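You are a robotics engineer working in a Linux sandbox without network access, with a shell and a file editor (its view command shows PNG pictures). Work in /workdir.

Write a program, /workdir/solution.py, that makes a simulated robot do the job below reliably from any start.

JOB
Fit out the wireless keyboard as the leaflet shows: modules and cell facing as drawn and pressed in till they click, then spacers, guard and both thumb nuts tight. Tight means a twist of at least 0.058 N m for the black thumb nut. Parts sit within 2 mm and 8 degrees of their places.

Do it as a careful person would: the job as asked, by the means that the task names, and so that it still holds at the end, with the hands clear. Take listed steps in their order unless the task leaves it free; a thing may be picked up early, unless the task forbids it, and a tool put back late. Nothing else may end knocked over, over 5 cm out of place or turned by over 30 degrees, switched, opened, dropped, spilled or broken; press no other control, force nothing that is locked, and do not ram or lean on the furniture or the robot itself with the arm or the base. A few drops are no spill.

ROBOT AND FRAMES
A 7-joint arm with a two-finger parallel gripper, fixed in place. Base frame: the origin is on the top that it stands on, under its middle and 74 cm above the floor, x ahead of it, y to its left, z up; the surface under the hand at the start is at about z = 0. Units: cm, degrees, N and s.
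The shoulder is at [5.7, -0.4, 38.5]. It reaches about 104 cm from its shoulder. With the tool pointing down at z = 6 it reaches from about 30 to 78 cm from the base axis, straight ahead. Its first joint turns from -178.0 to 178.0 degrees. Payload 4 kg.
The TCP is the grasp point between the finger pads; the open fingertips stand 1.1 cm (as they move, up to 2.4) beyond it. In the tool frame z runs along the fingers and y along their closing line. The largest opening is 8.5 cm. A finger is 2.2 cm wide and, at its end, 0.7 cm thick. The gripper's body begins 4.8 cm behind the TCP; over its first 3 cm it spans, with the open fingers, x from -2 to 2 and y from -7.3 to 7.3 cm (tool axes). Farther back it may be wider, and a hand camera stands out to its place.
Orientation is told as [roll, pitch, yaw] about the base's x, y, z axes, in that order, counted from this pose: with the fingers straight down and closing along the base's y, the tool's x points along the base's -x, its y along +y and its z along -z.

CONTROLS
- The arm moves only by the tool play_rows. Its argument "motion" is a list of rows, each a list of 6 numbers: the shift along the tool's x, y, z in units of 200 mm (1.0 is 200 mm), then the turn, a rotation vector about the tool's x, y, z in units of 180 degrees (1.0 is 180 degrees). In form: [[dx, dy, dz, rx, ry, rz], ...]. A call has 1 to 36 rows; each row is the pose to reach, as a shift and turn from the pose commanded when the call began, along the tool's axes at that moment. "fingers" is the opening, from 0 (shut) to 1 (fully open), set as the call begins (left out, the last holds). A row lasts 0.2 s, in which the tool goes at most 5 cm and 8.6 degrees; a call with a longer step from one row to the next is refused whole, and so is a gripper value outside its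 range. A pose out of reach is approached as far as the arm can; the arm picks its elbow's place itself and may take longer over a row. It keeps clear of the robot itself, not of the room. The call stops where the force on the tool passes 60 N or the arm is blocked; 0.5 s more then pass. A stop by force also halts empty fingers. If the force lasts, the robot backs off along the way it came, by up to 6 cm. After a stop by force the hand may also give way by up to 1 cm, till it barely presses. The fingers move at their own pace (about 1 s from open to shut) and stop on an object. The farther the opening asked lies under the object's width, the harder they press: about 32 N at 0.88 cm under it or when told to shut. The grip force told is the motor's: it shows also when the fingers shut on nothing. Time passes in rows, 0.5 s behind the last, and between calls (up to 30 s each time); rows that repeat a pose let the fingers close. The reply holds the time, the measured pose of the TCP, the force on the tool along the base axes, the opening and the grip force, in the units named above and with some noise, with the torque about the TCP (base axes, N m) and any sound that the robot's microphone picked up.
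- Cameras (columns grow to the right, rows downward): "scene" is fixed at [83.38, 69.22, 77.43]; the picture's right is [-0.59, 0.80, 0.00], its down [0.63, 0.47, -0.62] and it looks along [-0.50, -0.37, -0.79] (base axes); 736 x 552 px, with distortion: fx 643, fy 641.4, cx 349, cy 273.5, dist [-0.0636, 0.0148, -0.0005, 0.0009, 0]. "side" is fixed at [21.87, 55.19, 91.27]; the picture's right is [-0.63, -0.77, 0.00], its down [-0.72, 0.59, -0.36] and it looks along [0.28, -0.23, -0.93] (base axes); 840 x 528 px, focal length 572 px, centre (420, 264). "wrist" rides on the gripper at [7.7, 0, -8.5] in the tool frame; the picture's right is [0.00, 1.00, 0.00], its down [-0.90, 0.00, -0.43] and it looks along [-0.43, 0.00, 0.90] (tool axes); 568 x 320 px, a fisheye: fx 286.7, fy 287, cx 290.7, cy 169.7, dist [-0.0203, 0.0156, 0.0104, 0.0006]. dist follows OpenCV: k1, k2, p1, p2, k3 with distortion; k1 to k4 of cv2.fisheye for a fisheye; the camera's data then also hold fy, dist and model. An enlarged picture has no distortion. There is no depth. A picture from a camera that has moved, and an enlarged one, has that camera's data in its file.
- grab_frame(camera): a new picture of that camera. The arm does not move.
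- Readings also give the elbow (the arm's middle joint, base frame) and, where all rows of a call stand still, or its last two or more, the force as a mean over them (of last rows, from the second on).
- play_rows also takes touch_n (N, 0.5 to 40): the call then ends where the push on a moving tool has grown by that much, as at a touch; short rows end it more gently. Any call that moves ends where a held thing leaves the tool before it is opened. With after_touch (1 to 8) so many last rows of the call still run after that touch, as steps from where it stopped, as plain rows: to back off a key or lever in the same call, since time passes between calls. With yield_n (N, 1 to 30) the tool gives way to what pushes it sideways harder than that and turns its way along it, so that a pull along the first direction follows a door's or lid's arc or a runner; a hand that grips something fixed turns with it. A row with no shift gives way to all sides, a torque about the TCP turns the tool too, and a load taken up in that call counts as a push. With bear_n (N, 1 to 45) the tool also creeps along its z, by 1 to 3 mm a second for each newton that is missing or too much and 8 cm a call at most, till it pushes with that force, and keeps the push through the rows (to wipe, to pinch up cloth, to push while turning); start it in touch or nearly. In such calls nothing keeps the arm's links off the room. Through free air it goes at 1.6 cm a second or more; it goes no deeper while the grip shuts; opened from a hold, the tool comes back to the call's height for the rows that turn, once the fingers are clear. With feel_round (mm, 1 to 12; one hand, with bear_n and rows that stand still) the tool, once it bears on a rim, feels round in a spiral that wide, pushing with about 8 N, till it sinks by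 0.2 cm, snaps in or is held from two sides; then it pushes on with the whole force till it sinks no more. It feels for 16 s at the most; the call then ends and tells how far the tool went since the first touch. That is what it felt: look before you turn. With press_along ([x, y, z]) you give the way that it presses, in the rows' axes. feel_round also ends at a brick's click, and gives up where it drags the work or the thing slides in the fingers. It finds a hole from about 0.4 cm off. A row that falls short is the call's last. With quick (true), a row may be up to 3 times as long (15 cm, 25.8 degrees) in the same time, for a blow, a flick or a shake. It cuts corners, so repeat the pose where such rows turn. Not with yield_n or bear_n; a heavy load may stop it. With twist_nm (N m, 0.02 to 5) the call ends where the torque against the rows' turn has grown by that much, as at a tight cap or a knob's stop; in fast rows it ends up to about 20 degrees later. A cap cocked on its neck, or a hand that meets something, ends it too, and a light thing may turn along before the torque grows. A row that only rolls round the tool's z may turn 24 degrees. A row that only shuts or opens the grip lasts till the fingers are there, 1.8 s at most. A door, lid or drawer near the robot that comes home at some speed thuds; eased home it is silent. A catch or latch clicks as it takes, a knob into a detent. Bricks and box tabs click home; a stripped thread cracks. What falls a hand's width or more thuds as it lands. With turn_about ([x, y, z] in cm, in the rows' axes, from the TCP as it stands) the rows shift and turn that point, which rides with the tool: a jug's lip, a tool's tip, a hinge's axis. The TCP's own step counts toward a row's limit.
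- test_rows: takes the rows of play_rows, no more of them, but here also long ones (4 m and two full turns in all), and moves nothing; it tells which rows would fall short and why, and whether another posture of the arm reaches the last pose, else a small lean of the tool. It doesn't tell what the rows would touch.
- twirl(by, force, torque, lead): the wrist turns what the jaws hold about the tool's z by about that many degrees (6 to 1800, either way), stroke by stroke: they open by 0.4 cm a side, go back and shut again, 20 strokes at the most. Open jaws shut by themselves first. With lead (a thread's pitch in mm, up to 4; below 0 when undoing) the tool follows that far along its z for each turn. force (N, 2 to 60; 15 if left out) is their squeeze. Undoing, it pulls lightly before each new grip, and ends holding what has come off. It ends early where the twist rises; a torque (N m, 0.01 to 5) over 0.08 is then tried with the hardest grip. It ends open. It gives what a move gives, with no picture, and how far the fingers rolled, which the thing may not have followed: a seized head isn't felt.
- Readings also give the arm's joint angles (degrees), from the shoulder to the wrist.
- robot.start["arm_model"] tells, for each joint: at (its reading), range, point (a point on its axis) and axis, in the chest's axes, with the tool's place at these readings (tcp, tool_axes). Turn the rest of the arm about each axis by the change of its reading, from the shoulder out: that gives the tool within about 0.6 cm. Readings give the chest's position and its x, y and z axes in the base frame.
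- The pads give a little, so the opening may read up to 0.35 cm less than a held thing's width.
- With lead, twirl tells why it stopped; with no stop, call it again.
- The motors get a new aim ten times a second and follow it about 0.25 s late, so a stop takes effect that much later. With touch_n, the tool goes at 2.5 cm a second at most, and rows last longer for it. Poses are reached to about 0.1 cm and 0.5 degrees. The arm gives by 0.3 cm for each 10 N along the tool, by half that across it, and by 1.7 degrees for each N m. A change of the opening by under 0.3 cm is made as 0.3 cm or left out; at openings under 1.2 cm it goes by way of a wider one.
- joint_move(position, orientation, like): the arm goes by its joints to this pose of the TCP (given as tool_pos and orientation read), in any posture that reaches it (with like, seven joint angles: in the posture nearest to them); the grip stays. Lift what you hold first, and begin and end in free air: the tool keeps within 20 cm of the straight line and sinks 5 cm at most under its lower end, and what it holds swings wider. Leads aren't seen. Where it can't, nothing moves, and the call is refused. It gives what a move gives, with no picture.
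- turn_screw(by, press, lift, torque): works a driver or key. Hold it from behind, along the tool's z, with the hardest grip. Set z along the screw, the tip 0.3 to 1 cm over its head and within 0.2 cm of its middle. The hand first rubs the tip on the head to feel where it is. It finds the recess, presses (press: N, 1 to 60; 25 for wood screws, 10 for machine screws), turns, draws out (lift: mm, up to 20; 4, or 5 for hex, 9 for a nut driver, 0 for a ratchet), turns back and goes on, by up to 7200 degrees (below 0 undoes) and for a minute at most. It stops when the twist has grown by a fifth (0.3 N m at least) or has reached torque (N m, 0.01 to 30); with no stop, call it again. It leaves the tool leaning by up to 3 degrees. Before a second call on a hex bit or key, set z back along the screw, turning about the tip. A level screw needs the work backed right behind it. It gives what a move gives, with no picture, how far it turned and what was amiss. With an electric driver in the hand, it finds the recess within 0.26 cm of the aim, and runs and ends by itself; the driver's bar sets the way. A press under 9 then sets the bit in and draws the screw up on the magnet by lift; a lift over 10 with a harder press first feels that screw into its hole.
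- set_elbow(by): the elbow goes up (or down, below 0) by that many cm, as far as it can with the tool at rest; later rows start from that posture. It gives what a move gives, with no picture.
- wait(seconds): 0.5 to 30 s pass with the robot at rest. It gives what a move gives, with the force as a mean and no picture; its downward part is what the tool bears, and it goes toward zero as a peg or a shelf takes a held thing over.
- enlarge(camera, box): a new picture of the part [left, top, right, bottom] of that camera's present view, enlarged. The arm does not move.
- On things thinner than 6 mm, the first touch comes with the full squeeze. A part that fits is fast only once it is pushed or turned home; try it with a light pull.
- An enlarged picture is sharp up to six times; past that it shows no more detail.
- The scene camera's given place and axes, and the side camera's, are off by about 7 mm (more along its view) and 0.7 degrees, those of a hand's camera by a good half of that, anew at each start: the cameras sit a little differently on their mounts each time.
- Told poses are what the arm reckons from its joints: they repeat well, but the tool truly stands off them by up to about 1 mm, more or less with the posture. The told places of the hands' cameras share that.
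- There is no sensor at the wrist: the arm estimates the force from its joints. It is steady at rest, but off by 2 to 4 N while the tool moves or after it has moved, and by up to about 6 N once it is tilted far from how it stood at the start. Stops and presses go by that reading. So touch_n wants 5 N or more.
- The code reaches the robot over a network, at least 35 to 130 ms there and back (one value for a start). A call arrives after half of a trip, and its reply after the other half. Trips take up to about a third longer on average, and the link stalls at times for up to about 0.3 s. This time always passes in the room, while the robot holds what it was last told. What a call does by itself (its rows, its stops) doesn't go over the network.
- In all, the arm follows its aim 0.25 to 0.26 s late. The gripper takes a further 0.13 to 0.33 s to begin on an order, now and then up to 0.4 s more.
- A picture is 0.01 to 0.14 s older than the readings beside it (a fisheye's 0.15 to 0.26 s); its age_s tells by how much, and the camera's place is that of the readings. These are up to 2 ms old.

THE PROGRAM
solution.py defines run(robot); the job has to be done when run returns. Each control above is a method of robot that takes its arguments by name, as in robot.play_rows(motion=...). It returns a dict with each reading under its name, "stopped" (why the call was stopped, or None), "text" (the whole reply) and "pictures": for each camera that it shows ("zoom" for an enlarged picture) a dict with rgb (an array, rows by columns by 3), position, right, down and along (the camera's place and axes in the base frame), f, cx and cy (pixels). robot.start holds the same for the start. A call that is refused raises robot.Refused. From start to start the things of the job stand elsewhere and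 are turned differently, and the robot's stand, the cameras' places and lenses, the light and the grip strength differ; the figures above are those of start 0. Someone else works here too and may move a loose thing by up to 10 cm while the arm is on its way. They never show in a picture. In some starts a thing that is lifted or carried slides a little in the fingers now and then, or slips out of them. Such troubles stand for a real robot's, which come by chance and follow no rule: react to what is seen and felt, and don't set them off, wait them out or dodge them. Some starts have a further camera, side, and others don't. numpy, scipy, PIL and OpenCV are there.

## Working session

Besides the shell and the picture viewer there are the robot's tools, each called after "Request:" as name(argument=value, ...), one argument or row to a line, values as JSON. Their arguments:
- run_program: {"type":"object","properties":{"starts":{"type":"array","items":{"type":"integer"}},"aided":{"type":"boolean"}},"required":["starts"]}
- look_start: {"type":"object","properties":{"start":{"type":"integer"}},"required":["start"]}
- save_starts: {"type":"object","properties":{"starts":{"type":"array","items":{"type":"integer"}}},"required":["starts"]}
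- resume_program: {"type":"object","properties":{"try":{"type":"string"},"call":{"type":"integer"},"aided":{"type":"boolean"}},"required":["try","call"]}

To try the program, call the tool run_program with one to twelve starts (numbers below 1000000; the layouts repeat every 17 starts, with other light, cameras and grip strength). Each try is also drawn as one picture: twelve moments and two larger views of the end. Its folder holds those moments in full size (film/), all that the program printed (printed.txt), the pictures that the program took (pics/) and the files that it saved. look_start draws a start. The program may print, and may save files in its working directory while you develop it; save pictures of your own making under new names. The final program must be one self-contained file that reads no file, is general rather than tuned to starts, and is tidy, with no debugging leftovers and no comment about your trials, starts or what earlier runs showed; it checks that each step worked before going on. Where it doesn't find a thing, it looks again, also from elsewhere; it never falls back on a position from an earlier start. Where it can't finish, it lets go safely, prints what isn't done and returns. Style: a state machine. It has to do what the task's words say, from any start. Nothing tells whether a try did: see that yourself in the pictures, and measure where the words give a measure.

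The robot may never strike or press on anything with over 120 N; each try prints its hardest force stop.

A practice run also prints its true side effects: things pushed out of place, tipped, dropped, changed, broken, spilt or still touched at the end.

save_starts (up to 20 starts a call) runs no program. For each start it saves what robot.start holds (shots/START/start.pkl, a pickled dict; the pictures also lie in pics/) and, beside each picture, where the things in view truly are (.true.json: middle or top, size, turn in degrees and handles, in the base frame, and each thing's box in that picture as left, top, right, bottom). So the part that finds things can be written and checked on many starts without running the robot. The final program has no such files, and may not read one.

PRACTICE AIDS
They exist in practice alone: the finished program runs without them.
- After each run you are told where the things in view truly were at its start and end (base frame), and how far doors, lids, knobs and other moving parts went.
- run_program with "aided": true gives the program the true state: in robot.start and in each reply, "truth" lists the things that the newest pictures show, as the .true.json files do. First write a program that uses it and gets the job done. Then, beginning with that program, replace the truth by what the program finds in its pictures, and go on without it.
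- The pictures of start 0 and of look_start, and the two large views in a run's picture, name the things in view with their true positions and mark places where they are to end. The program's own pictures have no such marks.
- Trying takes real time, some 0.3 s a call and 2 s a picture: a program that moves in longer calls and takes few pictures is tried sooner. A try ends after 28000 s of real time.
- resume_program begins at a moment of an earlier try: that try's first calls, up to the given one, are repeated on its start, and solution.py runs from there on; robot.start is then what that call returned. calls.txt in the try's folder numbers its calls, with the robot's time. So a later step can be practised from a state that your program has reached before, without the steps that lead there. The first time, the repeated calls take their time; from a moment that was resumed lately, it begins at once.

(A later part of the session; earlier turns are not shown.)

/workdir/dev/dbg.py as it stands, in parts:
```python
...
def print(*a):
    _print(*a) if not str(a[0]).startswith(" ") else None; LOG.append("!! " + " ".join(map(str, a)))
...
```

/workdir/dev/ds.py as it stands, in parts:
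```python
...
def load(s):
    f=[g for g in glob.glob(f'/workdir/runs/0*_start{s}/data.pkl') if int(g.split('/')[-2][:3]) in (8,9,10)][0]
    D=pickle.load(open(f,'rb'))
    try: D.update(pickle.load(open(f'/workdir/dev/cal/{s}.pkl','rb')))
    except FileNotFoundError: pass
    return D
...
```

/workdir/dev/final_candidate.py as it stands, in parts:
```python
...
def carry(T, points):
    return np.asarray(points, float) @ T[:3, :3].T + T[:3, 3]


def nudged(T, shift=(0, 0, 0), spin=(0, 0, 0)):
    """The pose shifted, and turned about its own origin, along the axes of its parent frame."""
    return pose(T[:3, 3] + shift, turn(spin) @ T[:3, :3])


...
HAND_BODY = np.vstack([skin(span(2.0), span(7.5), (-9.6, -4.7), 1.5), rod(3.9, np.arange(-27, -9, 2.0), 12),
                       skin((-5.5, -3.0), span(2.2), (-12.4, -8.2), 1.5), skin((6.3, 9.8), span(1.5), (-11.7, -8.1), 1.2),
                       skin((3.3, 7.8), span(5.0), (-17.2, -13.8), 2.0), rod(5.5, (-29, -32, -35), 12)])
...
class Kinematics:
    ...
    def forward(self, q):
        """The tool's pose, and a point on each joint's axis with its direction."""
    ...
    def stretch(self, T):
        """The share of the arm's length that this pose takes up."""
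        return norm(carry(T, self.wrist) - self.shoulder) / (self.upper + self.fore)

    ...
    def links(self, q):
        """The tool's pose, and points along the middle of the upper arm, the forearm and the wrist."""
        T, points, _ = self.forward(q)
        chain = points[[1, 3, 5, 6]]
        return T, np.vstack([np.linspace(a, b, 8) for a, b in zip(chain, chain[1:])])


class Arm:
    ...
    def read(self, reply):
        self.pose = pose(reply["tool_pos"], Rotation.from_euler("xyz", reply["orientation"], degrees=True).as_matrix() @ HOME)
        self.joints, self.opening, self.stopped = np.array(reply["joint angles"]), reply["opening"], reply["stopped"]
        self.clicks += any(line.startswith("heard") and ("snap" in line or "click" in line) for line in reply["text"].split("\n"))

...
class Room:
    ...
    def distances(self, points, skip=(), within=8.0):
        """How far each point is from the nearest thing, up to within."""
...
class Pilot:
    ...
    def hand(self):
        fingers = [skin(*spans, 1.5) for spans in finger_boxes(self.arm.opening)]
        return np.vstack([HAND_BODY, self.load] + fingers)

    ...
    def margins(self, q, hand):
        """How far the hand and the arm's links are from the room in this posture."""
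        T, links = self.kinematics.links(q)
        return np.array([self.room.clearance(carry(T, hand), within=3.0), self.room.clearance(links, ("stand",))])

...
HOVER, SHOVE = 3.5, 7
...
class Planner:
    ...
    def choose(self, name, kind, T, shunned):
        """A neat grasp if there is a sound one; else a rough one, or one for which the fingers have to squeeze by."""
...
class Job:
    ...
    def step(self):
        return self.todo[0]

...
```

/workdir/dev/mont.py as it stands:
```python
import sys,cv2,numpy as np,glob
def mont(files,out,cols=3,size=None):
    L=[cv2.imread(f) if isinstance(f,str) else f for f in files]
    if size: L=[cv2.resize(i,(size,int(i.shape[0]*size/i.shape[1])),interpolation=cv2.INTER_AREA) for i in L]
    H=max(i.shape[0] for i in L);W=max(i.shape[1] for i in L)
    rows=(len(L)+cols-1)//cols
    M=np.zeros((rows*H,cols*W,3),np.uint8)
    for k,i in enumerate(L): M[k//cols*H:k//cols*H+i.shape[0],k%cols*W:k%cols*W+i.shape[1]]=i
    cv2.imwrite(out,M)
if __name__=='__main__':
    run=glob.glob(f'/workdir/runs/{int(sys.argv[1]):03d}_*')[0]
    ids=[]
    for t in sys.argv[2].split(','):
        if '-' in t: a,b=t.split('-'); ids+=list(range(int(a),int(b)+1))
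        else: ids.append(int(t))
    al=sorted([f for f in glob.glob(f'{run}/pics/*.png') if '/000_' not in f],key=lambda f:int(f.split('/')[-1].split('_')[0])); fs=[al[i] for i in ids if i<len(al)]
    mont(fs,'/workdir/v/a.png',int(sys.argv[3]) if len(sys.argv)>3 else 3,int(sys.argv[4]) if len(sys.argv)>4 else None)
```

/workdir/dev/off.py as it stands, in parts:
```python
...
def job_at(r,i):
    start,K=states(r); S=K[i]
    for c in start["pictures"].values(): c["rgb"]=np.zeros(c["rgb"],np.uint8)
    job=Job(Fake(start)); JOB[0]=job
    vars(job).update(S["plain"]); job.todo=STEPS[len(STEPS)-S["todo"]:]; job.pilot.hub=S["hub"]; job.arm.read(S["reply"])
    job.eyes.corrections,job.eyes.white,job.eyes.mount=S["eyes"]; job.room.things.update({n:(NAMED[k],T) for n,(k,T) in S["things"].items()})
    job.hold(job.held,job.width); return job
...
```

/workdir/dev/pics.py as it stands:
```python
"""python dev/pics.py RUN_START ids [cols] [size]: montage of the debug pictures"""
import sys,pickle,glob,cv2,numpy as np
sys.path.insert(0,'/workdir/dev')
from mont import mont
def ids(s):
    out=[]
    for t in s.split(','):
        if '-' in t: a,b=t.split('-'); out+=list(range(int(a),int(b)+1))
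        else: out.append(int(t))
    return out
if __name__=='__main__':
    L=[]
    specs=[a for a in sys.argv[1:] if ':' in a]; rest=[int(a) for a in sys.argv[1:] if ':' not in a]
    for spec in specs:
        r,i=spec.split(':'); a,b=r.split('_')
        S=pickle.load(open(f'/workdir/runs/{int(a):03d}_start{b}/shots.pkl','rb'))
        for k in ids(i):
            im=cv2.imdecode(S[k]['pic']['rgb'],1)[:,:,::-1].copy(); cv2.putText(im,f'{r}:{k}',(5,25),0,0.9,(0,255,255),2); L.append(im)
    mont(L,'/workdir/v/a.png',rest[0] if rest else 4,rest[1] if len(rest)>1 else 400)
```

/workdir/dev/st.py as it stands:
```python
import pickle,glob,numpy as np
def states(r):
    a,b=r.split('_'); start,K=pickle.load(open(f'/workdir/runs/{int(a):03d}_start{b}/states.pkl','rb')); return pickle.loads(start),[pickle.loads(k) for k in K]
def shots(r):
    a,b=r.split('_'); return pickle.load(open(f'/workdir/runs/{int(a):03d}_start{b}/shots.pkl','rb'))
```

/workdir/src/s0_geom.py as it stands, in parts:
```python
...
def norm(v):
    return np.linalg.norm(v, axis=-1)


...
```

Request:
run_program(
  starts=[0,1,5,8,9,12,13,14,15,16],
  aided=true,
)

```text
start 0: the program ran to its end; ended at 1329 s after 779 calls; force stops 0; side effects: none; picture: runs/068_start0/film.png
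truly, at the start (base frame, cm): clear guard plate middle [45.0, 24.7, 1.9], turned 180.0 degrees; brass spacer middle [31.9, 31.4, 2.0], turned -162.0 degrees; brass spacer middle [31.8, 38.6, 2.0], turned -14.0 degrees; blue controller module middle [65.9, 43.3, 1.6], turned 28.0 degrees; red radio module middle [61.1, 24.4, 1.6], turned -95.0 degrees; purple display module middle [66.6, 18.6, 0.6], turned 94.0 degrees; green cell middle [58.6, 32.2, 1.7], turned -168.0 degrees; black thumb nut middle [21.4, 44.3, 1.7], turned -78.0 degrees; black thumb nut middle [32.2, 35.1, 1.7], turned 78.0 degrees; leaflet middle [45.2, 6.6, 13.3], turned -176.0 degrees; green kit board middle [45.0, 33.2, 1.0], turned 180.0 degrees
truly, at the end (base frame, cm): clear guard plate middle [45.0, 24.7, 1.9], turned 180.0 degrees; brass spacer middle [54.4, 33.9, 3.2], turned 180.0 degrees; brass spacer middle [26.5, 33.7, 1.5], turned -106.0 degrees; blue controller module middle [46.6, 33.8, 3.0], turned 180.0 degrees; red radio module middle [42.7, 33.8, 2.9], turned 180.0 degrees; purple display module middle [39.0, 33.8, 2.9], turned 180.0 degrees; green cell middle [50.8, 33.8, 3.1], turned 180.0 degrees; black thumb nut middle [21.4, 44.3, 1.7], turned -78.0 degrees; black thumb nut middle [32.2, 35.1, 1.7], turned 78.0 degrees; wireless keyboard middle [45.0, 37.4, 3.0], turned -180.0 degrees; green kit board middle [45.0, 33.2, 1.0], turned 180.0 degrees; leaflet middle [45.2, 6.6, 13.3], turned -176.0 degrees
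bring: test drop
bring: test drop
pick: the red module was not made out between the fingers
bring: test drop
bring: test drop
bring: test drop
bring: test drop
pick: the fingers did not close on the right spacer as planned
pick: there is no free way to a pose
pick: there is no free way to a pose
pick: there is no free way to a pose
pick: there is no free way to a pose
pick: there is no free way to a pose
pick: there is no free way to a pose
pick: there is no free way to a pose
pick: there is no free way to a pose
pick: there is no free way to a pose
Not done: right spacer, guard, left thumb nut, right thumb nut

start 1: the program ran to its end; ended at 2022 s after 952 calls; force stops 0; side effects: none; picture: runs/068_start1/film.png
truly, at the start (base frame, cm): clear guard plate middle [45.0, 24.7, 1.9], turned 180.0 degrees; brass spacer middle [27.9, 22.9, 2.0], turned 25.0 degrees; brass spacer middle [20.6, 41.6, 2.0], turned 60.0 degrees; blue controller module middle [65.1, 42.6, 1.6], turned -6.0 degrees; red radio module middle [59.3, 23.9, 1.6], turned 10.0 degrees; purple display module middle [70.6, 41.0, 1.6], turned 88.0 degrees; green cell middle [59.4, 36.9, 1.7], turned 11.0 degrees; black thumb nut middle [29.1, 43.0, 1.7], turned 169.0 degrees; black thumb nut middle [21.6, 32.4, 1.7], turned 159.0 degrees; leaflet middle [53.6, 6.2, 13.3], turned -171.0 degrees
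truly, at the end (base frame, cm): clear guard plate middle [45.0, 33.8, 4.3], turned 180.0 degrees; brass spacer middle [54.4, 33.7, 3.2], turned 120.0 degrees; brass spacer middle [35.6, 33.7, 3.2], turned 59.0 degrees; blue controller module middle [46.6, 33.7, 3.0], turned 180.0 degrees; red radio module middle [42.7, 33.8, 2.9], turned -180.0 degrees; purple display module middle [39.0, 33.8, 2.9], turned -180.0 degrees; green cell middle [50.8, 33.7, 3.1], turned 180.0 degrees; black thumb nut middle [35.6, 33.7, 5.1], turned 97.0 degrees; black thumb nut middle [54.4, 33.7, 5.1], turned 101.0 degrees; wireless keyboard middle [45.0, 37.3, 3.0], turned -180.0 degrees; green kit board middle [45.0, 33.2, 1.0], turned -180.0 degrees; leaflet middle [53.6, 6.2, 13.3], turned -171.0 degrees
bring: test drop
pick: the red module is not where it was
bring: test drop
pick: the red module was not made out between the fingers
bring: test drop
bring: test drop
bring: test drop
bring: test drop
bring: test drop
bring: test drop
bring: test drop
line_up: the right thumb nut has slid in the fingers
The keyboard is fitted out.

start 5: the program ran to its end; ended at 2571 s after 1244 calls; force stops 0; side effects: none; picture: runs/068_start5/film.png
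truly, at the start (base frame, cm): clear guard plate middle [49.3, 14.4, 1.9], turned 45.0 degrees; brass spacer middle [61.7, 32.0, 1.1], turned 171.0 degrees; brass spacer middle [73.5, 13.0, 2.0], turned 27.0 degrees; blue controller module middle [41.3, -2.4, 1.6], turned -127.0 degrees; red radio module middle [39.1, 2.8, 1.6], turned -81.0 degrees; purple display module middle [30.8, 1.6, 1.0], turned -92.0 degrees; green cell middle [45.8, -6.9, 1.7], turned 45.0 degrees; black thumb nut middle [68.2, 22.6, 1.7], turned 153.0 degrees; black thumb nut middle [68.9, 12.7, 1.7], turned -41.0 degrees; wireless keyboard middle [58.3, 5.4, 3.0], turned 45.0 degrees; green kit board middle [55.3, 8.4, 1.0], turned 45.0 degrees
truly, at the end (base frame, cm): clear guard plate middle [55.7, 8.0, 4.3], turned 45.0 degrees; brass spacer middle [49.1, 1.3, 3.2], turned 44.0 degrees; brass spacer middle [62.4, 14.7, 3.2], turned -75.0 degrees; blue controller module middle [54.6, 6.9, 3.0], turned 45.0 degrees; red radio module middle [57.4, 9.6, 2.9], turned 45.0 degrees; purple display module middle [60.0, 12.2, 2.9], turned 45.0 degrees; green cell middle [51.6, 3.9, 3.1], turned -135.0 degrees; black thumb nut middle [49.1, 1.3, 5.1], turned 110.0 degrees; black thumb nut middle [62.4, 14.6, 5.1], turned -82.0 degrees; wireless keyboard middle [58.3, 5.4, 3.0], turned 45.0 degrees; green kit board middle [55.3, 8.4, 1.0], turned 45.0 degrees; leaflet middle [43.5, 32.6, 13.3], turned 42.0 degrees
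bring: test drop
pick: the blue module is not where it was
pick: stopped in row 6: the held thing left the tool; the commanded pose is now the measured one
bring: stopped in row 12: the held thing left the tool; the commanded pose is now the measured one
bring: test drop
bring: test drop
pick: the left spacer is not where it was
pick: the left spacer was not made out between the fingers
bring: test drop
bring: test drop
bring: stopped in row 4: the held thing left the tool; the commanded pose is now the measured one
pick: stopped in row 5: the held thing left the tool; the commanded pose is now the measured one
bring: test drop
bring: test drop
bring: test drop
lay_down: stopped in row 10: the held thing left the tool; the commanded pose is now the measured one
The keyboard is fitted out.

start 8: the program ran to its end; ended at 2310 s after 1038 calls; force stops 0; side effects: none; picture: runs/068_start8/film.png
truly, at the start (base frame, cm): clear guard plate middle [49.3, 14.4, 1.9], turned 45.0 degrees; brass spacer middle [75.7, 14.8, 2.0], turned -135.0 degrees; brass spacer middle [64.1, 27.8, 2.0], turned -148.0 degrees; blue controller module middle [45.6, -11.6, 1.6], turned 62.0 degrees; red radio module middle [37.3, 6.1, 1.6], turned 57.0 degrees; purple display module middle [32.7, -11.1, 0.6], turned -136.0 degrees; green cell middle [44.8, -1.8, 1.7], turned -56.0 degrees; black thumb nut middle [78.7, 17.5, 1.7], turned -159.0 degrees; black thumb nut middle [69.2, 20.0, 1.7], turned -40.0 degrees; wireless keyboard middle [58.3, 5.4, 3.0], turned 45.0 degrees; green kit board middle [55.3, 8.4, 1.0], turned 45.0 degrees; leaflet middle [36.5, 27.6, 13.3], turned 43.0 degrees
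truly, at the end (base frame, cm): clear guard plate middle [55.7, 7.9, 4.3], turned 45.0 degrees; brass spacer middle [49.1, 1.2, 3.2], turned -135.0 degrees; brass spacer middle [62.3, 14.5, 3.2], turned -74.0 degrees; blue controller module middle [54.5, 6.8, 3.0], turned 45.0 degrees; red radio module middle [57.3, 9.6, 2.9], turned 45.0 degrees; purple display module middle [59.9, 12.2, 2.9], turned 45.0 degrees; green cell middle [51.6, 3.8, 3.1], turned 46.0 degrees; black thumb nut middle [49.1, 1.3, 5.1], turned -23.0 degrees; black thumb nut middle [62.3, 14.6, 5.1], turned 9.0 degrees; wireless keyboard middle [58.3, 5.4, 3.0], turned 45.0 degrees; green kit board middle [55.3, 8.4, 1.0], turned 45.0 degrees; leaflet middle [36.5, 27.6, 13.3], turned 43.0 degrees
bring: test drop
bring: test drop
lay_down: stopped in row 7: the held thing left the tool; the commanded pose is now the measured one
bring: test drop
bring: test drop
bring: test drop
bring: test drop
bring: test drop
bring: test drop
lay_down: stopped in row 12: the held thing left the tool; the commanded pose is now the measured one
bring: test drop
The keyboard is fitted out.

start 9: the program ran to its end; ended at 1007 s after 552 calls; force stops 0; side effects: none; picture: runs/068_start9/film.png
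truly, at the start (base frame, cm): clear guard plate middle [45.0, 24.7, 1.9], turned 180.0 degrees; brass spacer middle [21.2, 28.2, 2.0], turned 138.0 degrees; brass spacer middle [32.4, 34.0, 2.0], turned -135.0 degrees; blue controller module middle [63.7, 22.0, 1.6], turned 62.0 degrees; red radio module middle [68.7, 30.3, 1.7], turned -44.0 degrees; purple display module middle [68.6, 47.4, 0.6], turned 89.0 degrees; green cell middle [60.8, 36.3, 1.7], turned 123.0 degrees; black thumb nut middle [24.0, 22.5, 1.7], turned 122.0 degrees; black thumb nut middle [29.0, 38.0, 1.7], turned 105.0 degrees; leaflet middle [52.8, 6.6, 13.3], turned -180.0 degrees; green kit board middle [45.0, 33.2, 1.0], turned 180.0 degrees; wireless keyboard middle [45.0, 37.4, 3.0], turned 180.0 degrees
truly, at the end (base frame, cm): clear guard plate middle [43.9, 18.7, 0.2], turned -179.0 degrees; brass spacer middle [21.2, 28.2, 2.0], turned 138.0 degrees; brass spacer middle [32.4, 34.0, 2.0], turned -135.0 degrees; blue controller module middle [46.6, 33.8, 2.9], turned 180.0 degrees; red radio module middle [42.7, 33.8, 2.9], turned 180.0 degrees; purple display module middle [20.4, 33.1, 1.6], turned 60.0 degrees; green cell middle [60.8, 36.3, 1.7], turned 123.0 degrees; black thumb nut middle [24.0, 22.5, 1.7], turned 122.0 degrees; black thumb nut middle [29.0, 38.0, 1.7], turned 105.0 degrees; wireless keyboard middle [45.0, 37.4, 3.0], turned -180.0 degrees; green kit board middle [45.0, 33.2, 1.0], turned 180.0 degrees; leaflet middle [52.8, 6.6, 13.3], turned -180.0 degrees
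bring: test drop
bring: stopped in row 3: the held thing left the tool; the commanded pose is now the measured one
pick: the purple module is not where it was
pick: the purple module was not made out between the fingers
lay_down: stopped in row 18: the held thing left the tool; the commanded pose is now the measured one
bring: test drop
pick: there is no free way to a pose
pick: there is no free way to a pose
pick: there is no free way to a pose
pick: there is no free way to a pose
pick: there is no free way to a pose
pick: there is no free way to a pose
pick: there is no free way to a pose
Not done: purple module, cell, left spacer, right spacer, guard, left thumb nut, right thumb nut

start 12: the program ran to its end; ended at 2337 s after 1115 calls; force stops 0; side effects: none; picture: runs/068_start12/film.png
truly, at the start (base frame, cm): clear guard plate middle [49.3, 14.4, 1.9], turned 45.0 degrees; brass spacer middle [67.4, 14.5, 2.0], turned 134.0 degrees; brass spacer middle [58.1, 25.2, 2.0], turned 61.0 degrees; blue controller module middle [37.4, 4.2, 1.6], turned -153.0 degrees; red radio module middle [31.7, -11.5, 0.9], turned -141.0 degrees; purple display module middle [45.7, -13.2, 1.6], turned -75.0 degrees; green cell middle [48.9, -4.9, 1.7], turned 28.0 degrees; black thumb nut middle [64.8, 17.0, 1.7], turned 175.0 degrees; black thumb nut middle [81.3, 13.8, 0.7], turned 90.0 degrees; leaflet middle [35.4, 23.3, 13.3], turned 40.0 degrees; green kit board middle [55.3, 8.3, 1.0], turned 45.0 degrees; wireless keyboard middle [58.3, 5.4, 3.0], turned 45.0 degrees
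truly, at the end (base frame, cm): clear guard plate middle [55.7, 7.9, 4.3], turned 45.0 degrees; brass spacer middle [62.3, 14.6, 3.2], turned 165.0 degrees; brass spacer middle [49.0, 1.2, 3.2], turned 105.0 degrees; blue controller module middle [54.5, 6.8, 3.0], turned 45.0 degrees; red radio module middle [57.3, 9.6, 2.9], turned 45.0 degrees; purple display module middle [59.9, 12.2, 2.9], turned 45.0 degrees; green cell middle [51.6, 3.8, 3.1], turned 45.0 degrees; black thumb nut middle [62.3, 14.6, 5.1], turned 37.0 degrees; black thumb nut middle [49.0, 1.3, 5.1], turned 41.0 degrees; wireless keyboard middle [58.2, 5.4, 3.0], turned 45.0 degrees; green kit board middle [55.3, 8.3, 1.0], turned 45.0 degrees; leaflet middle [35.4, 23.3, 13.3], turned 40.0 degrees
bring: test drop
bring: test drop
bring: test drop
bring: test drop
bring: test drop
bring: test drop
bring: test drop
pick: the fingers met something on the way down
pick: the fingers did not close on the left thumb nut as planned
bring: test drop
pick: the right thumb nut is not where it was
bring: test drop
The keyboard is fitted out.

start 13: the program ran to its end; ended at 3091 s after 1515 calls; force stops 0; side effects: none; picture: runs/068_start13/film.png
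truly, at the start (base frame, cm): clear guard plate middle [38.7, 10.8, 1.9], turned 45.0 degrees; brass spacer middle [58.6, 10.1, 2.0], turned 62.0 degrees; brass spacer middle [62.4, 20.7, 2.0], turned 56.0 degrees; blue controller module middle [26.3, 2.1, 1.6], turned -167.0 degrees; red radio module middle [32.6, -10.8, 1.6], turned 75.0 degrees; purple display module middle [35.4, -18.4, 1.6], turned 73.0 degrees; green cell middle [39.0, -11.2, 1.7], turned -13.0 degrees; black thumb nut middle [56.9, 26.8, 1.7], turned -74.0 degrees; black thumb nut middle [55.2, 13.2, 1.7], turned -22.0 degrees; leaflet middle [28.2, 25.7, 13.3], turned 46.0 degrees; green kit board middle [44.7, 4.8, 1.0], turned 45.0 degrees; wireless keyboard middle [47.7, 1.8, 3.0], turned 45.0 degrees
truly, at the end (base frame, cm): clear guard plate middle [45.2, 4.4, 4.3], turned 45.0 degrees; brass spacer middle [51.8, 11.0, 3.2], turned -62.0 degrees; brass spacer middle [38.5, -2.2, 3.2], turned 105.0 degrees; blue controller module middle [44.0, 3.3, 3.0], turned 45.0 degrees; red radio module middle [46.8, 6.0, 2.9], turned 45.0 degrees; purple display module middle [49.4, 8.7, 2.9], turned 45.0 degrees; green cell middle [41.0, 0.3, 3.1], turned -135.0 degrees; black thumb nut middle [38.5, -2.2, 5.1], turned 122.0 degrees; black thumb nut middle [51.8, 11.1, 5.1], turned 17.0 degrees; wireless keyboard middle [47.7, 1.9, 3.0], turned 45.0 degrees; green kit board middle [44.7, 4.8, 1.0], turned 45.0 degrees; leaflet middle [28.2, 25.7, 13.3], turned 46.0 degrees
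bring: test drop
pick: the blue module is caught
bring: test drop
locate: the red module was not found
locate: the red module was not found
bring: test drop
bring: test drop
bring: test drop
bring: test drop
bring: test drop
bring: test drop
pick: the right thumb nut is not where it was
pick: the right thumb nut was not made out between the fingers
bring: test drop
The keyboard is fitted out.

start 14: the program ran to its end; ended at 2143 s after 1000 calls; force stops 0; side effects: none; picture: runs/068_start14/film.png
truly, at the start (base frame, cm): clear guard plate middle [45.0, 24.7, 1.9], turned 180.0 degrees; brass spacer middle [25.4, 43.3, 2.0], turned -25.0 degrees; brass spacer middle [24.1, 25.0, 2.0], turned -142.0 degrees; blue controller module middle [58.7, 24.9, 1.6], turned -118.0 degrees; red radio module middle [67.8, 44.2, 1.6], turned -46.0 degrees; purple display module middle [65.5, 27.1, 1.6], turned 32.0 degrees; green cell middle [59.2, 40.8, 1.7], turned 109.0 degrees; black thumb nut middle [22.4, 19.0, 0.8], turned -77.0 degrees; black thumb nut middle [29.3, 38.2, 1.7], turned 167.0 degrees; leaflet middle [53.5, 6.8, 13.3], turned 173.0 degrees
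truly, at the end (base frame, cm): clear guard plate middle [44.9, 33.8, 4.3], turned 180.0 degrees; brass spacer middle [35.5, 33.8, 3.2], turned -60.0 degrees; brass spacer middle [54.3, 33.8, 3.2], turned 179.0 degrees; blue controller module middle [46.6, 33.8, 3.0], turned 180.0 degrees; red radio module middle [42.7, 33.8, 2.9], turned 180.0 degrees; purple display module middle [39.0, 33.8, 2.9], turned 180.0 degrees; green cell middle [50.8, 33.8, 3.1], turned -180.0 degrees; black thumb nut middle [54.4, 33.7, 5.1], turned -1.0 degrees; black thumb nut middle [35.6, 33.8, 5.1], turned 131.0 degrees; wireless keyboard middle [45.0, 37.4, 3.0], turned 180.0 degrees; green kit board middle [45.0, 33.2, 1.0], turned -180.0 degrees; leaflet middle [53.5, 6.8, 13.3], turned 173.0 degrees
bring: test drop
bring: test drop
bring: test drop
bring: test drop
bring: test drop
bring: test drop
bring: test drop
bring: test drop
bring: test drop
line_up: the right thumb nut has slid in the fingers
The keyboard is fitted out.

start 15: the program ran to its end; ended at 2061 s after 963 calls; force stops 0; side effects: none; picture: runs/068_start15/film.png
truly, at the start (base frame, cm): clear guard plate middle [29.7, 45.0, 1.9], turned 90.0 degrees; brass spacer middle [30.6, 65.5, 2.0], turned -84.0 degrees; brass spacer middle [24.3, 60.5, 0.5], turned 90.0 degrees; blue controller module middle [28.4, 31.3, 1.6], turned 110.0 degrees; red radio module middle [38.6, 24.8, 1.6], turned -117.0 degrees; purple display module middle [33.3, 14.8, 0.7], turned -4.0 degrees; green cell middle [42.8, 30.7, 1.7], turned -178.0 degrees; black thumb nut middle [37.5, 64.5, 1.7], turned -155.0 degrees; black thumb nut middle [41.1, 65.8, 1.7], turned 76.0 degrees; leaflet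 middle [12.0, 35.2, 13.3], turned 83.0 degrees; wireless keyboard middle [42.4, 45.0, 3.0], turned 90.0 degrees; green kit board middle [38.2, 45.0, 1.0], turned 90.0 degrees
truly, at the end (base frame, cm): clear guard plate middle [38.8, 45.1, 4.3], turned 90.0 degrees; brass spacer middle [38.9, 54.5, 3.2], turned -90.0 degrees; brass spacer middle [38.8, 35.6, 3.2], turned 150.0 degrees; blue controller module middle [38.8, 43.4, 3.0], turned 90.0 degrees; red radio module middle [38.8, 47.3, 2.9], turned 90.0 degrees; purple display module middle [38.9, 51.0, 2.9], turned 90.0 degrees; green cell middle [38.8, 39.2, 3.1], turned -90.0 degrees; black thumb nut middle [38.8, 35.6, 5.1], turned -171.0 degrees; black thumb nut middle [38.8, 54.4, 5.1], turned 12.0 degrees; wireless keyboard middle [42.4, 45.0, 3.0], turned 90.0 degrees; green kit board middle [38.2, 45.0, 1.0], turned 90.0 degrees; leaflet middle [12.0, 35.2, 13.3], turned 83.0 degrees
bring: test drop
set_down: the blue module does not stand on its seat
press_home: the blue module did not click
bring: test drop
bring: test drop
bring: stopped in row 8: the held thing left the tool; the commanded pose is now the measured one
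bring: test drop
bring: test drop
bring: test drop
bring: test drop
bring: test drop
The keyboard is fitted out.

start 16: the program ran to its end; ended at 1969 s after 909 calls; force stops 0; side effects: none; picture: runs/068_start16/film.png
truly, at the start (base frame, cm): clear guard plate middle [42.2, 21.4, 1.9], turned 45.0 degrees; brass spacer middle [53.8, 31.3, 2.0], turned 65.0 degrees; brass spacer middle [62.5, 27.9, 2.0], turned 46.0 degrees; blue controller module middle [36.8, -2.0, 1.6], turned 94.0 degrees; red radio module middle [41.8, -4.7, 1.6], turned -50.0 degrees; purple display module middle [33.7, -7.8, 1.6], turned 166.0 degrees; green cell middle [45.9, -0.8, 1.7], turned -124.0 degrees; black thumb nut middle [67.7, 24.8, 1.7], turned -55.0 degrees; black thumb nut middle [54.4, 37.5, 1.7], turned -10.0 degrees; leaflet middle [26.3, 29.9, 13.3], turned 45.0 degrees; green kit board middle [48.2, 15.4, 1.0], turned 45.0 degrees; wireless keyboard middle [51.2, 12.5, 3.0], turned 45.0 degrees
truly, at the end (base frame, cm): clear guard plate middle [48.7, 15.0, 4.3], turned 45.0 degrees; brass spacer middle [55.3, 21.7, 3.2], turned 45.0 degrees; brass spacer middle [42.0, 8.4, 3.2], turned -31.0 degrees; blue controller module middle [47.5, 13.9, 3.0], turned 45.0 degrees; red radio module middle [50.3, 16.6, 2.9], turned 45.0 degrees; purple display module middle [52.9, 19.2, 2.9], turned 45.0 degrees; green cell middle [44.5, 10.9, 3.1], turned 45.0 degrees; black thumb nut middle [55.3, 21.6, 5.1], turned -121.0 degrees; black thumb nut middle [42.0, 8.4, 5.1], turned -91.0 degrees; wireless keyboard middle [51.2, 12.5, 3.0], turned 45.0 degrees; green kit board middle [48.2, 15.4, 1.0], turned 45.0 degrees; leaflet middle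 [26.3, 29.9, 13.3], turned 45.0 degrees
bring: test drop
pick: the blue module was not made out between the fingers
bring: test drop
bring: test drop
bring: test drop
bring: test drop
bring: test drop
bring: test drop
bring: test drop
bring: test drop
The keyboard is fitted out.
```

```bash
cd /workdir && for s in 0 9; do echo "## $s"; grep -m1 "no free way" -B9 -A7 runs/068_start$s/log.txt | cut -c1-140; done; python - <<'E'
import pickle
S=pickle.load(open(f'/workdir/runs/068_start9/shots.pkl','rb'))
last=None
for k in range(len(S)):
    t=S[k].get('truth')
    r=[ (x['centre'],x['yaw'],x['tilt']) for x in (t or []) if 'guard' in x['name']]
    if r and r!=last: print(k,S[k]['call'],r); last=r
E
```

```text
## 0
   lay work 4.0 then 1.85 lean 0 [18.5 -0.5  1.6] 12 (pic 139)
   held support 0.97 [-0.01 -0.    0.01  0.11 -0.18  0.1 ]
   == [112] call 670 locate right spacer t=1205 (pic 140) (pic 141)
   examine right spacer: credit 2.34 support 0.99 tilt 90 yaw -106 [26.52 33.77  1.52] 1
   == [113] call 676 pick right spacer t=1212
   grasp width 1.2 open 2.3 lean 55 work 1.0 cost 1.85
!!     joint_move was refused: it found no way there; nothing moved
!!     joint_move was refused: it found no way there; nothing moved
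!!     joint_move was refused: it found no way there; nothing moved
!! pick: there is no free way to a pose
   == [114] call 679 recover right spacer t=1219
   == [115] call 679 locate right spacer t=1219 (pic 142) (pic 143)
   examine right spacer: credit 1.87 support 0.86 tilt 90 yaw -5 [26.52 33.77  1.55] 1
   == [116] call 685 pick right spacer t=1225
   grasp width 1.2 open 2.3 lean 55 work 1.0 cost 1.85
!!     joint_move was refused: it found no way there; nothing moved
!!     joint_move was refused: it found no way there; nothing moved
## 9
   lay work 6.0 then 4.31 lean 34 [24.5 -0.   1.3] 12 (pic 96)
   held support 0.86 [ 0.    0.   -0.01 -0.05 -0.12 -0.02]
   == [54] call 465 locate purple module t=883 (pic 97) (pic 98)
   examine purple module: credit 4.29 support 0.87 tilt 180 yaw -120 [20.41 33.04  1.3 ] 2
   == [55] call 473 pick purple module t=897
   grasp width 1.4 open 2.5 lean 60 work 2.6 cost 4.25
!!     joint_move was refused: it found no way there; nothing moved
!!     joint_move was refused: it found no way there; nothing moved
!!     joint_move was refused: it found no way there; nothing moved
!! pick: there is no free way to a pose
   == [56] call 476 recover purple module t=908
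   == [57] call 476 locate purple module t=908 (pic 99) (pic 100)
   examine purple module: credit 4.54 support 0.94 tilt 180 yaw -120 [20.41 33.04  1.31] 2
   == [58] call 482 pick purple module t=913
   grasp width 1.4 open 2.5 lean 60 work 2.6 cost 4.26
!!     joint_move was refused: it found no way there; nothing moved
!!     joint_move was refused: it found no way there; nothing moved
0 1 [([45.0, 24.7, 1.9], 180.0, 0)]
34 110 [([45.0, 24.7, 1.9], -180.0, 0)]
48 190 [([45.0, 24.7, 1.9], 180.0, 0)]
88 430 [([45.0, 24.7, 1.9], -180.0, 0)]
95 455 [([43.9, 18.7, 0.2], -179.0, 0)]
```

```bash
cd /workdir && awk '{n=$1+0; if (n>=432 && n<=458) print}' runs/068_start9/trace.txt | cut -c1-175; cat > /tmp/t.py <<'E'
exec(open('/workdir/dev/off.py').read())
for r,i in (('68_0',113),('68_9',55)):
    job=job_at(r,i); name=job.step.name; T=job.room.things[name][1]
    g=job.planner.choose(name,job.step.kind,T,job.shunned); H=nudged(T@g.grip,Z*HOVER)
    K=job.pilot.kinematics
    print(r,'now',job.arm.joints,'goal',np.round(g.posture),np.round(H[:3,3],1),'z',np.round(H[:3,2],2),'stretch',K.stretch(H),'wrist',np.round(carry(H,K.wrist),1),'elbow',np.round(K.forward(g.posture)[1][3],1), 'margins',job.pilot.margins(g.posture,job.pilot.hand()))
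    print('  links to stand',job.room.distances(K.links(g.posture)[1][8:],set(job.room.things)-{'stand'},30).min(), 'hand', job.room.distances(carry(H,HAND_BODY),set(job.room.things)-{'stand'},30).min())
print(K.low,K.high)
E
python /tmp/t.py; cat runs/05[2-9]*/log.txt runs/060*/log.txt | grep -c "joint_move was refused"; grep -l "no free way" runs/05[2-9]*/log.txt runs/060*/log.txt runs/063*/log.txt
```

```text
432 t=804.2 wait 0  {'seconds': 0.5} -> [43.16, 38.34, 13.79] [-0.1, -15.2, 119.9] F[-1.4, 0.2, -0.1] M[-0.05, -0.26, -0.17] o=2.08  
434 t=808.1 joint_move 0  {} -> [42.04, 28.67, 18.47] [-0.3, -15.3, 119.9] F[0.7, -0.3, -0.3] M[0.14, 0.17, -0.14] o=2.08  
435 t=809.2 wait 0  {'seconds': 0.5} -> [42.04, 28.66, 18.34] [-0.1, -15.2, 119.9] F[0.4, -0.3, -0.2] M[0.18, 0.07, -0.06] o=2.08  
437 t=812.8 joint_move 0  {} -> [44.63, 35.81, 18.33] [0.0, -15.2, -160.2] F[-0.1, -1.3, 0.7] M[0.35, -0.01, -0.11] o=2.08  
438 t=813.8 wait 0  {'seconds': 0.5} -> [44.63, 35.8, 18.36] [0.0, -15.2, -160.3] F[-0.1, -1.3, 0.7] M[0.36, -0.01, -0.11] o=2.08  
440 t=816.1 joint_move 0  {} -> [39.02, 34.11, 10.01] [0.0, -15.2, -159.8] F[0.1, -0.4, -1.7] M[0.19, 0.24, 0.16] o=2.08  
441 t=817.2 wait 0  {'seconds': 0.5} -> [39.07, 34.1, 10.06] [0.0, -15.1, -159.8] F[0.1, -0.5, -1.7] M[0.19, 0.23, 0.15] o=2.08  
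443 t=818.8 joint_move 0  {} -> [41.17, 22.4, 10.08] [0.0, -15.0, 179.9] F[-0.4, -2.4, 0.6] M[0.57, 0.01, -0.33] o=2.08  
444 t=819.9 wait 0  {'seconds': 0.5} -> [41.13, 22.41, 10.06] [0.0, -15.0, -180.0] F[-0.7, -3.1, 1.3] M[0.67, -0.02, -0.32] o=2.08  
446 t=833.8 play_rows 3 [0. 0. 0. 0. 0. 0.] {'fingers': 0.58} -> [41.12, 22.41, 10.06] [0.0, -15.0, -180.0] F[-0.7, -3.1, 1.4] M[0.67, -0.02, -0.32] o=4.88  
447 t=841.4 joint_move 0  {} -> [38.64, 29.51, 7.0] [0.4, 35.1, 96.9] F[-0.7, -3.4, 0.4] M[0.43, -0.16, 0.18] o=4.88  
448 t=842.5 wait 0  {'seconds': 0.5} -> [38.65, 29.51, 7.01] [0.4, 35.1, 96.9] F[-0.7, -3.3, 0.4] M[0.43, -0.17, 0.18] o=4.88  
450 t=846.4 play_rows 15 [-1.93 -0.02  2.74  0.    0.    0.  ] {'touch_n': 6.5} -> [38.69, 29.46, 3.66] [0.0, 34.8, 96.7] F[-1.7, -2.1, 1.5] M[0.41, -0.22, 0.3] o=4.88  
451 t=848.8 play_rows 10 [-0.4   0.    0.57  0.    0.    0.  ] {'touch_n': 6.5} -> [38.7, 29.51, 3.38] [0.0, 34.8, 96.7] F[-2.4, -2.0, 2.4] M[0.48, -0.26, 0.3] o=4.88 stopped 
452 t=850.5 play_rows 3 [0. 0. 0. 0. 0. 0.] {'fingers': 0.0} -> [38.69, 29.56, 3.54] [0.0, 34.7, 96.7] F[-2.7, -0.9, 4.3] M[0.49, -0.23, 0.27] o=3.76  
453 t=852.3 play_rows 6 [ 1.99  0.   -2.88  0.    0.    0.  ] {} -> [38.7, 29.51, 6.88] [0.0, 34.8, 96.8] F[-0.1, -2.2, -0.9] M[0.34, 0.05, 0.02] o=3.76  
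454 t=853.4 wait 0  {'seconds': 0.5} -> [38.69, 29.5, 6.86] [0.0, 34.8, 96.8] F[-0.1, -2.3, -0.8] M[0.34, 0.06, 0.02] o=3.76  
457 t=863.8 play_rows 24 [   1.01    3.27   -4.31   82.25   -0.06 -118.69] {} -> [35.25, 30.73, 10.95] [0.1, 34.6, -118.9] F[0.2, 0.1, -1.0] M[0.11, 0.01, 0.06] o=3.72  
458 t=869.2 play_rows 24 [  -0.53   -4.12   -0.41   93.66    0.09 -136.09] {} -> [31.35, 32.17, 11.04] [0.2, 34.6, 46.4] F[-4.4, -1.6, -0.5] M[0.45, -0.48, 0.02] o=3.72  
68_0 now [  66.2   38.9    2.1  125.    -4.5   16.4 -120. ] goal [ 112.   67.   20.  109.   46.   44. -160.] [24.7 34.3  6.9] z [ 0.79 -0.23 -0.57] stretch 0.6040886768816818 wrist [ 0.4 41.5 24.5] elbow [-8.  36.4 54.4] margins [2.63 8.  ]
  links to stand 14 hand 5
68_9 now [ 70.6  42.2  -0.4 113.3   0.7  24.6 128.3] goal [ 115.   72.   21.   95.   25.   61. -152.] [19.2 33.7  6.7] z [ 0.75 -0.43 -0.5 ] stretch 0.6968021895984824 wrist [-4.  47.  22.2] elbow [-10.6  36.5  51.1] margins [2.52 8.  ]
  links to stand 16 hand 5
[-175. -126. -175.    2. -175. -117. -175.] [175. 126. 175. 145. 175. 117. 175.]
4
runs/055_start150/log.txt
runs/055_start151/log.txt
runs/055_start152/log.txt
runs/055_start155/log.txt
runs/055_start160/log.txt
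runs/055_start166/log.txt
```

```bash
cd /workdir && python - <<'E'
import pickle,glob,re
S=pickle.load(open(f'/workdir/runs/068_start9/shots.pkl','rb'))
for k in range(86,97):
    print(k,S[k]['call'],[ x['centre'] for x in (S[k].get('truth') or []) if 'guard' in x['name']],end='; ')
print()
import collections; C=collections.Counter()
for f in sorted(glob.glob('runs/0[4-6]*/log.txt')):
    s=open(f).read()
    for m in set(re.findall(r'pick: the (.*) is not where it was',s)): C[m]+=1
    if 'guard is not where' in s: print(f)
print(C)
E
python dev/pics.py 68_9:93,94,95 3 500
```

```text
86 413 [[45.0, 24.7, 1.9]]; 87 419 [[45.0, 24.7, 1.9]]; 88 430 [[45.0, 24.7, 1.9]]; 89 433 [[45.0, 24.7, 1.9]]; 90 436 [[45.0, 24.7, 1.9]]; 91 439 [[45.0, 24.7, 1.9]]; 92 442 [[45.0, 24.7, 1.9]]; 93 445 [[45.0, 24.7, 1.9]]; 94 449 [[45.0, 24.7, 1.9]]; 95 455 [[43.9, 18.7, 0.2]]; 96 461 [[43.9, 18.7, 0.2]]; 
Counter({'blue module': 9, 'red module': 7, 'left spacer': 6, 'left thumb nut': 5, 'purple module': 4, 'right spacer': 2, 'right thumb nut': 2})
```

View /workdir/v/a.png

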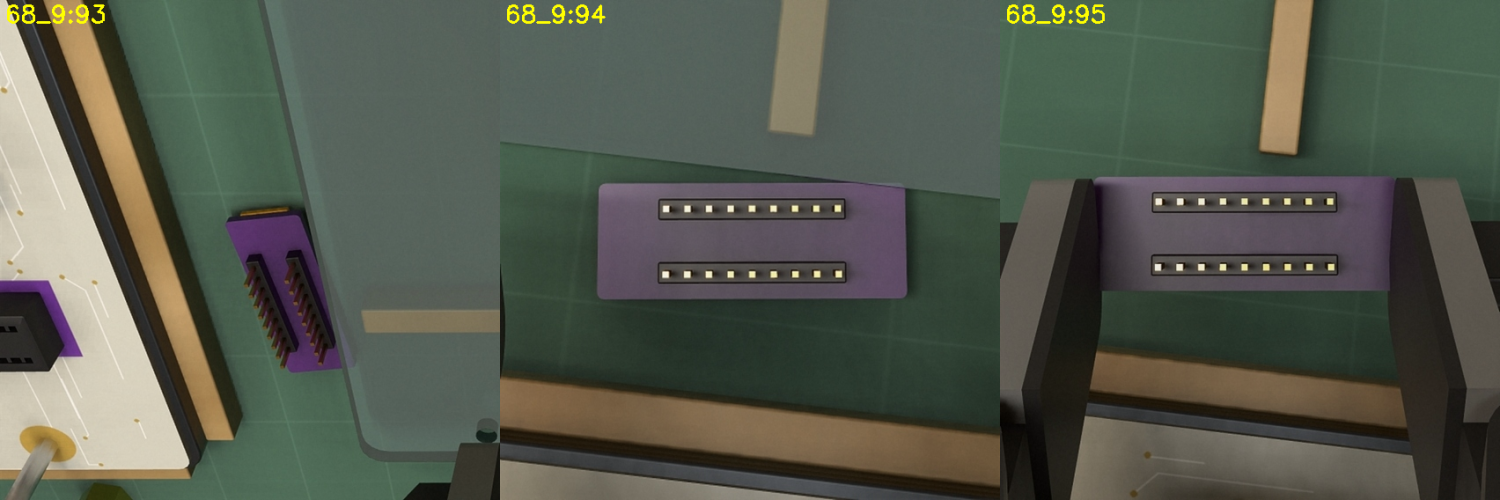

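```bash
cd /workdir && cat > /tmp/t.py <<'E'
exec(open('/workdir/dev/off.py').read())
D=[]
for d in sorted(glob.glob('/workdir/runs/05[2-9]*')+glob.glob('/workdir/runs/06[038]*')):
    try: start,K=pickle.load(open(d+'/states.pkl','rb'))
    except: continue
    kin=Kinematics(pickle.loads(start))
    for k in K:
        q=np.array(pickle.loads(k)['reply']['joint angles']); L=kin.links(q)[1]
        L=np.vstack([np.linspace(L[0],L[7],30),L]); r=norm(L[:,:2]-[-3,17]); D.append((r.min(),q[0],q[1],L[r.argmin(),2]))
D=np.array(sorted(D)); print(len(D)); print(np.round(D[[0,1,2,3,5,10,20,50,100,200,500]],1))
for q in ([112,67,20,109,46,44,-160],[115,72,21,95,25,61,-152]):
    L=kin.links(np.array(q,float))[1]; print(norm(L[:,:2]-[-3,17]).min())
E
python /tmp/t.py; grep -h -B3 "joint_move was refused" runs/05[2-46-9]*/log.txt runs/06[03]*/log.txt | cut -c1-110 | head -12; grep -n "def ring" -A4 src/s0_geom.py; grep -n '"stand"' src/*.py | cut -c1-60
```

```text
10123
[[  3.8 108.3  72.5  44.5]
 [  4.  107.8  72.4  44.5]
 [  4.6 106.1  69.2  45.4]
 [  4.7 105.7  73.4  43.9]
 [  4.8 105.5  90.3  38.1]
 [  5.4 103.2  70.2  45.4]
 [  7.   98.3  29.5  70.1]
 [  9.3  91.2  89.6  38.4]
 [ 12.   81.6  55.   49.1]
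 [ 13.4  76.   37.3  57.6]
 [ 15.6  67.   68.2  43.2]]
3.5485207534171685
2.5360128962681796
   examine blue module: credit 4.98 support 0.91 tilt 173 yaw -0 [25.6  59.3   1.28] 1
   == [7] call 145 pick blue module t=288
   grasp width 1.8 open 2.9 lean 38 work 2.6 cost 3.89
!!     joint_move was refused: it found no way there; nothing moved (pic 44)
--
   lay work 1.0 then 0.01 lean 61 [25.    3.    1.88] 1 (pic 90)
   held support 0.69 [ 0.    0.   -0.03  0.03 -0.95  0.14]
   == [65] call 428 locate left thumb nut t=682
!!     joint_move was refused: it found no way there; nothing moved (pic 91) (pic 92)
--
   lay work 1.0 then 0.02 lean 60 [-12.5   9.    2. ] 1 (pic 71)
   held support 0.90 [ 0.02 -0.   -0.03 -0.05  0.08 -0.02]
118:def ring(radius, z, sides=24, at=(0, 0)):
119-    a = np.arange(sides) * 2 * np.pi / sides
120-    return np.c_[at[0] + radius * np.cos(a), at[1] + radius * np.sin(a), np.full(sides, z)]
121-
122-
src/s4_plan.py:8:        self.things = {"stand": (STAND, np.
src/s4_plan.py:42:                   for name, (shape, T) in
src/s4_plan.py:63:            if self.kinematics.slack(q) > 
src/s4_plan.py:76:        return np.array([self.room.clearan
src/s4_plan.py:139:            return self.room.clearance(se
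src/s6_job.py:22:            and self.room.distances(spot[No
```

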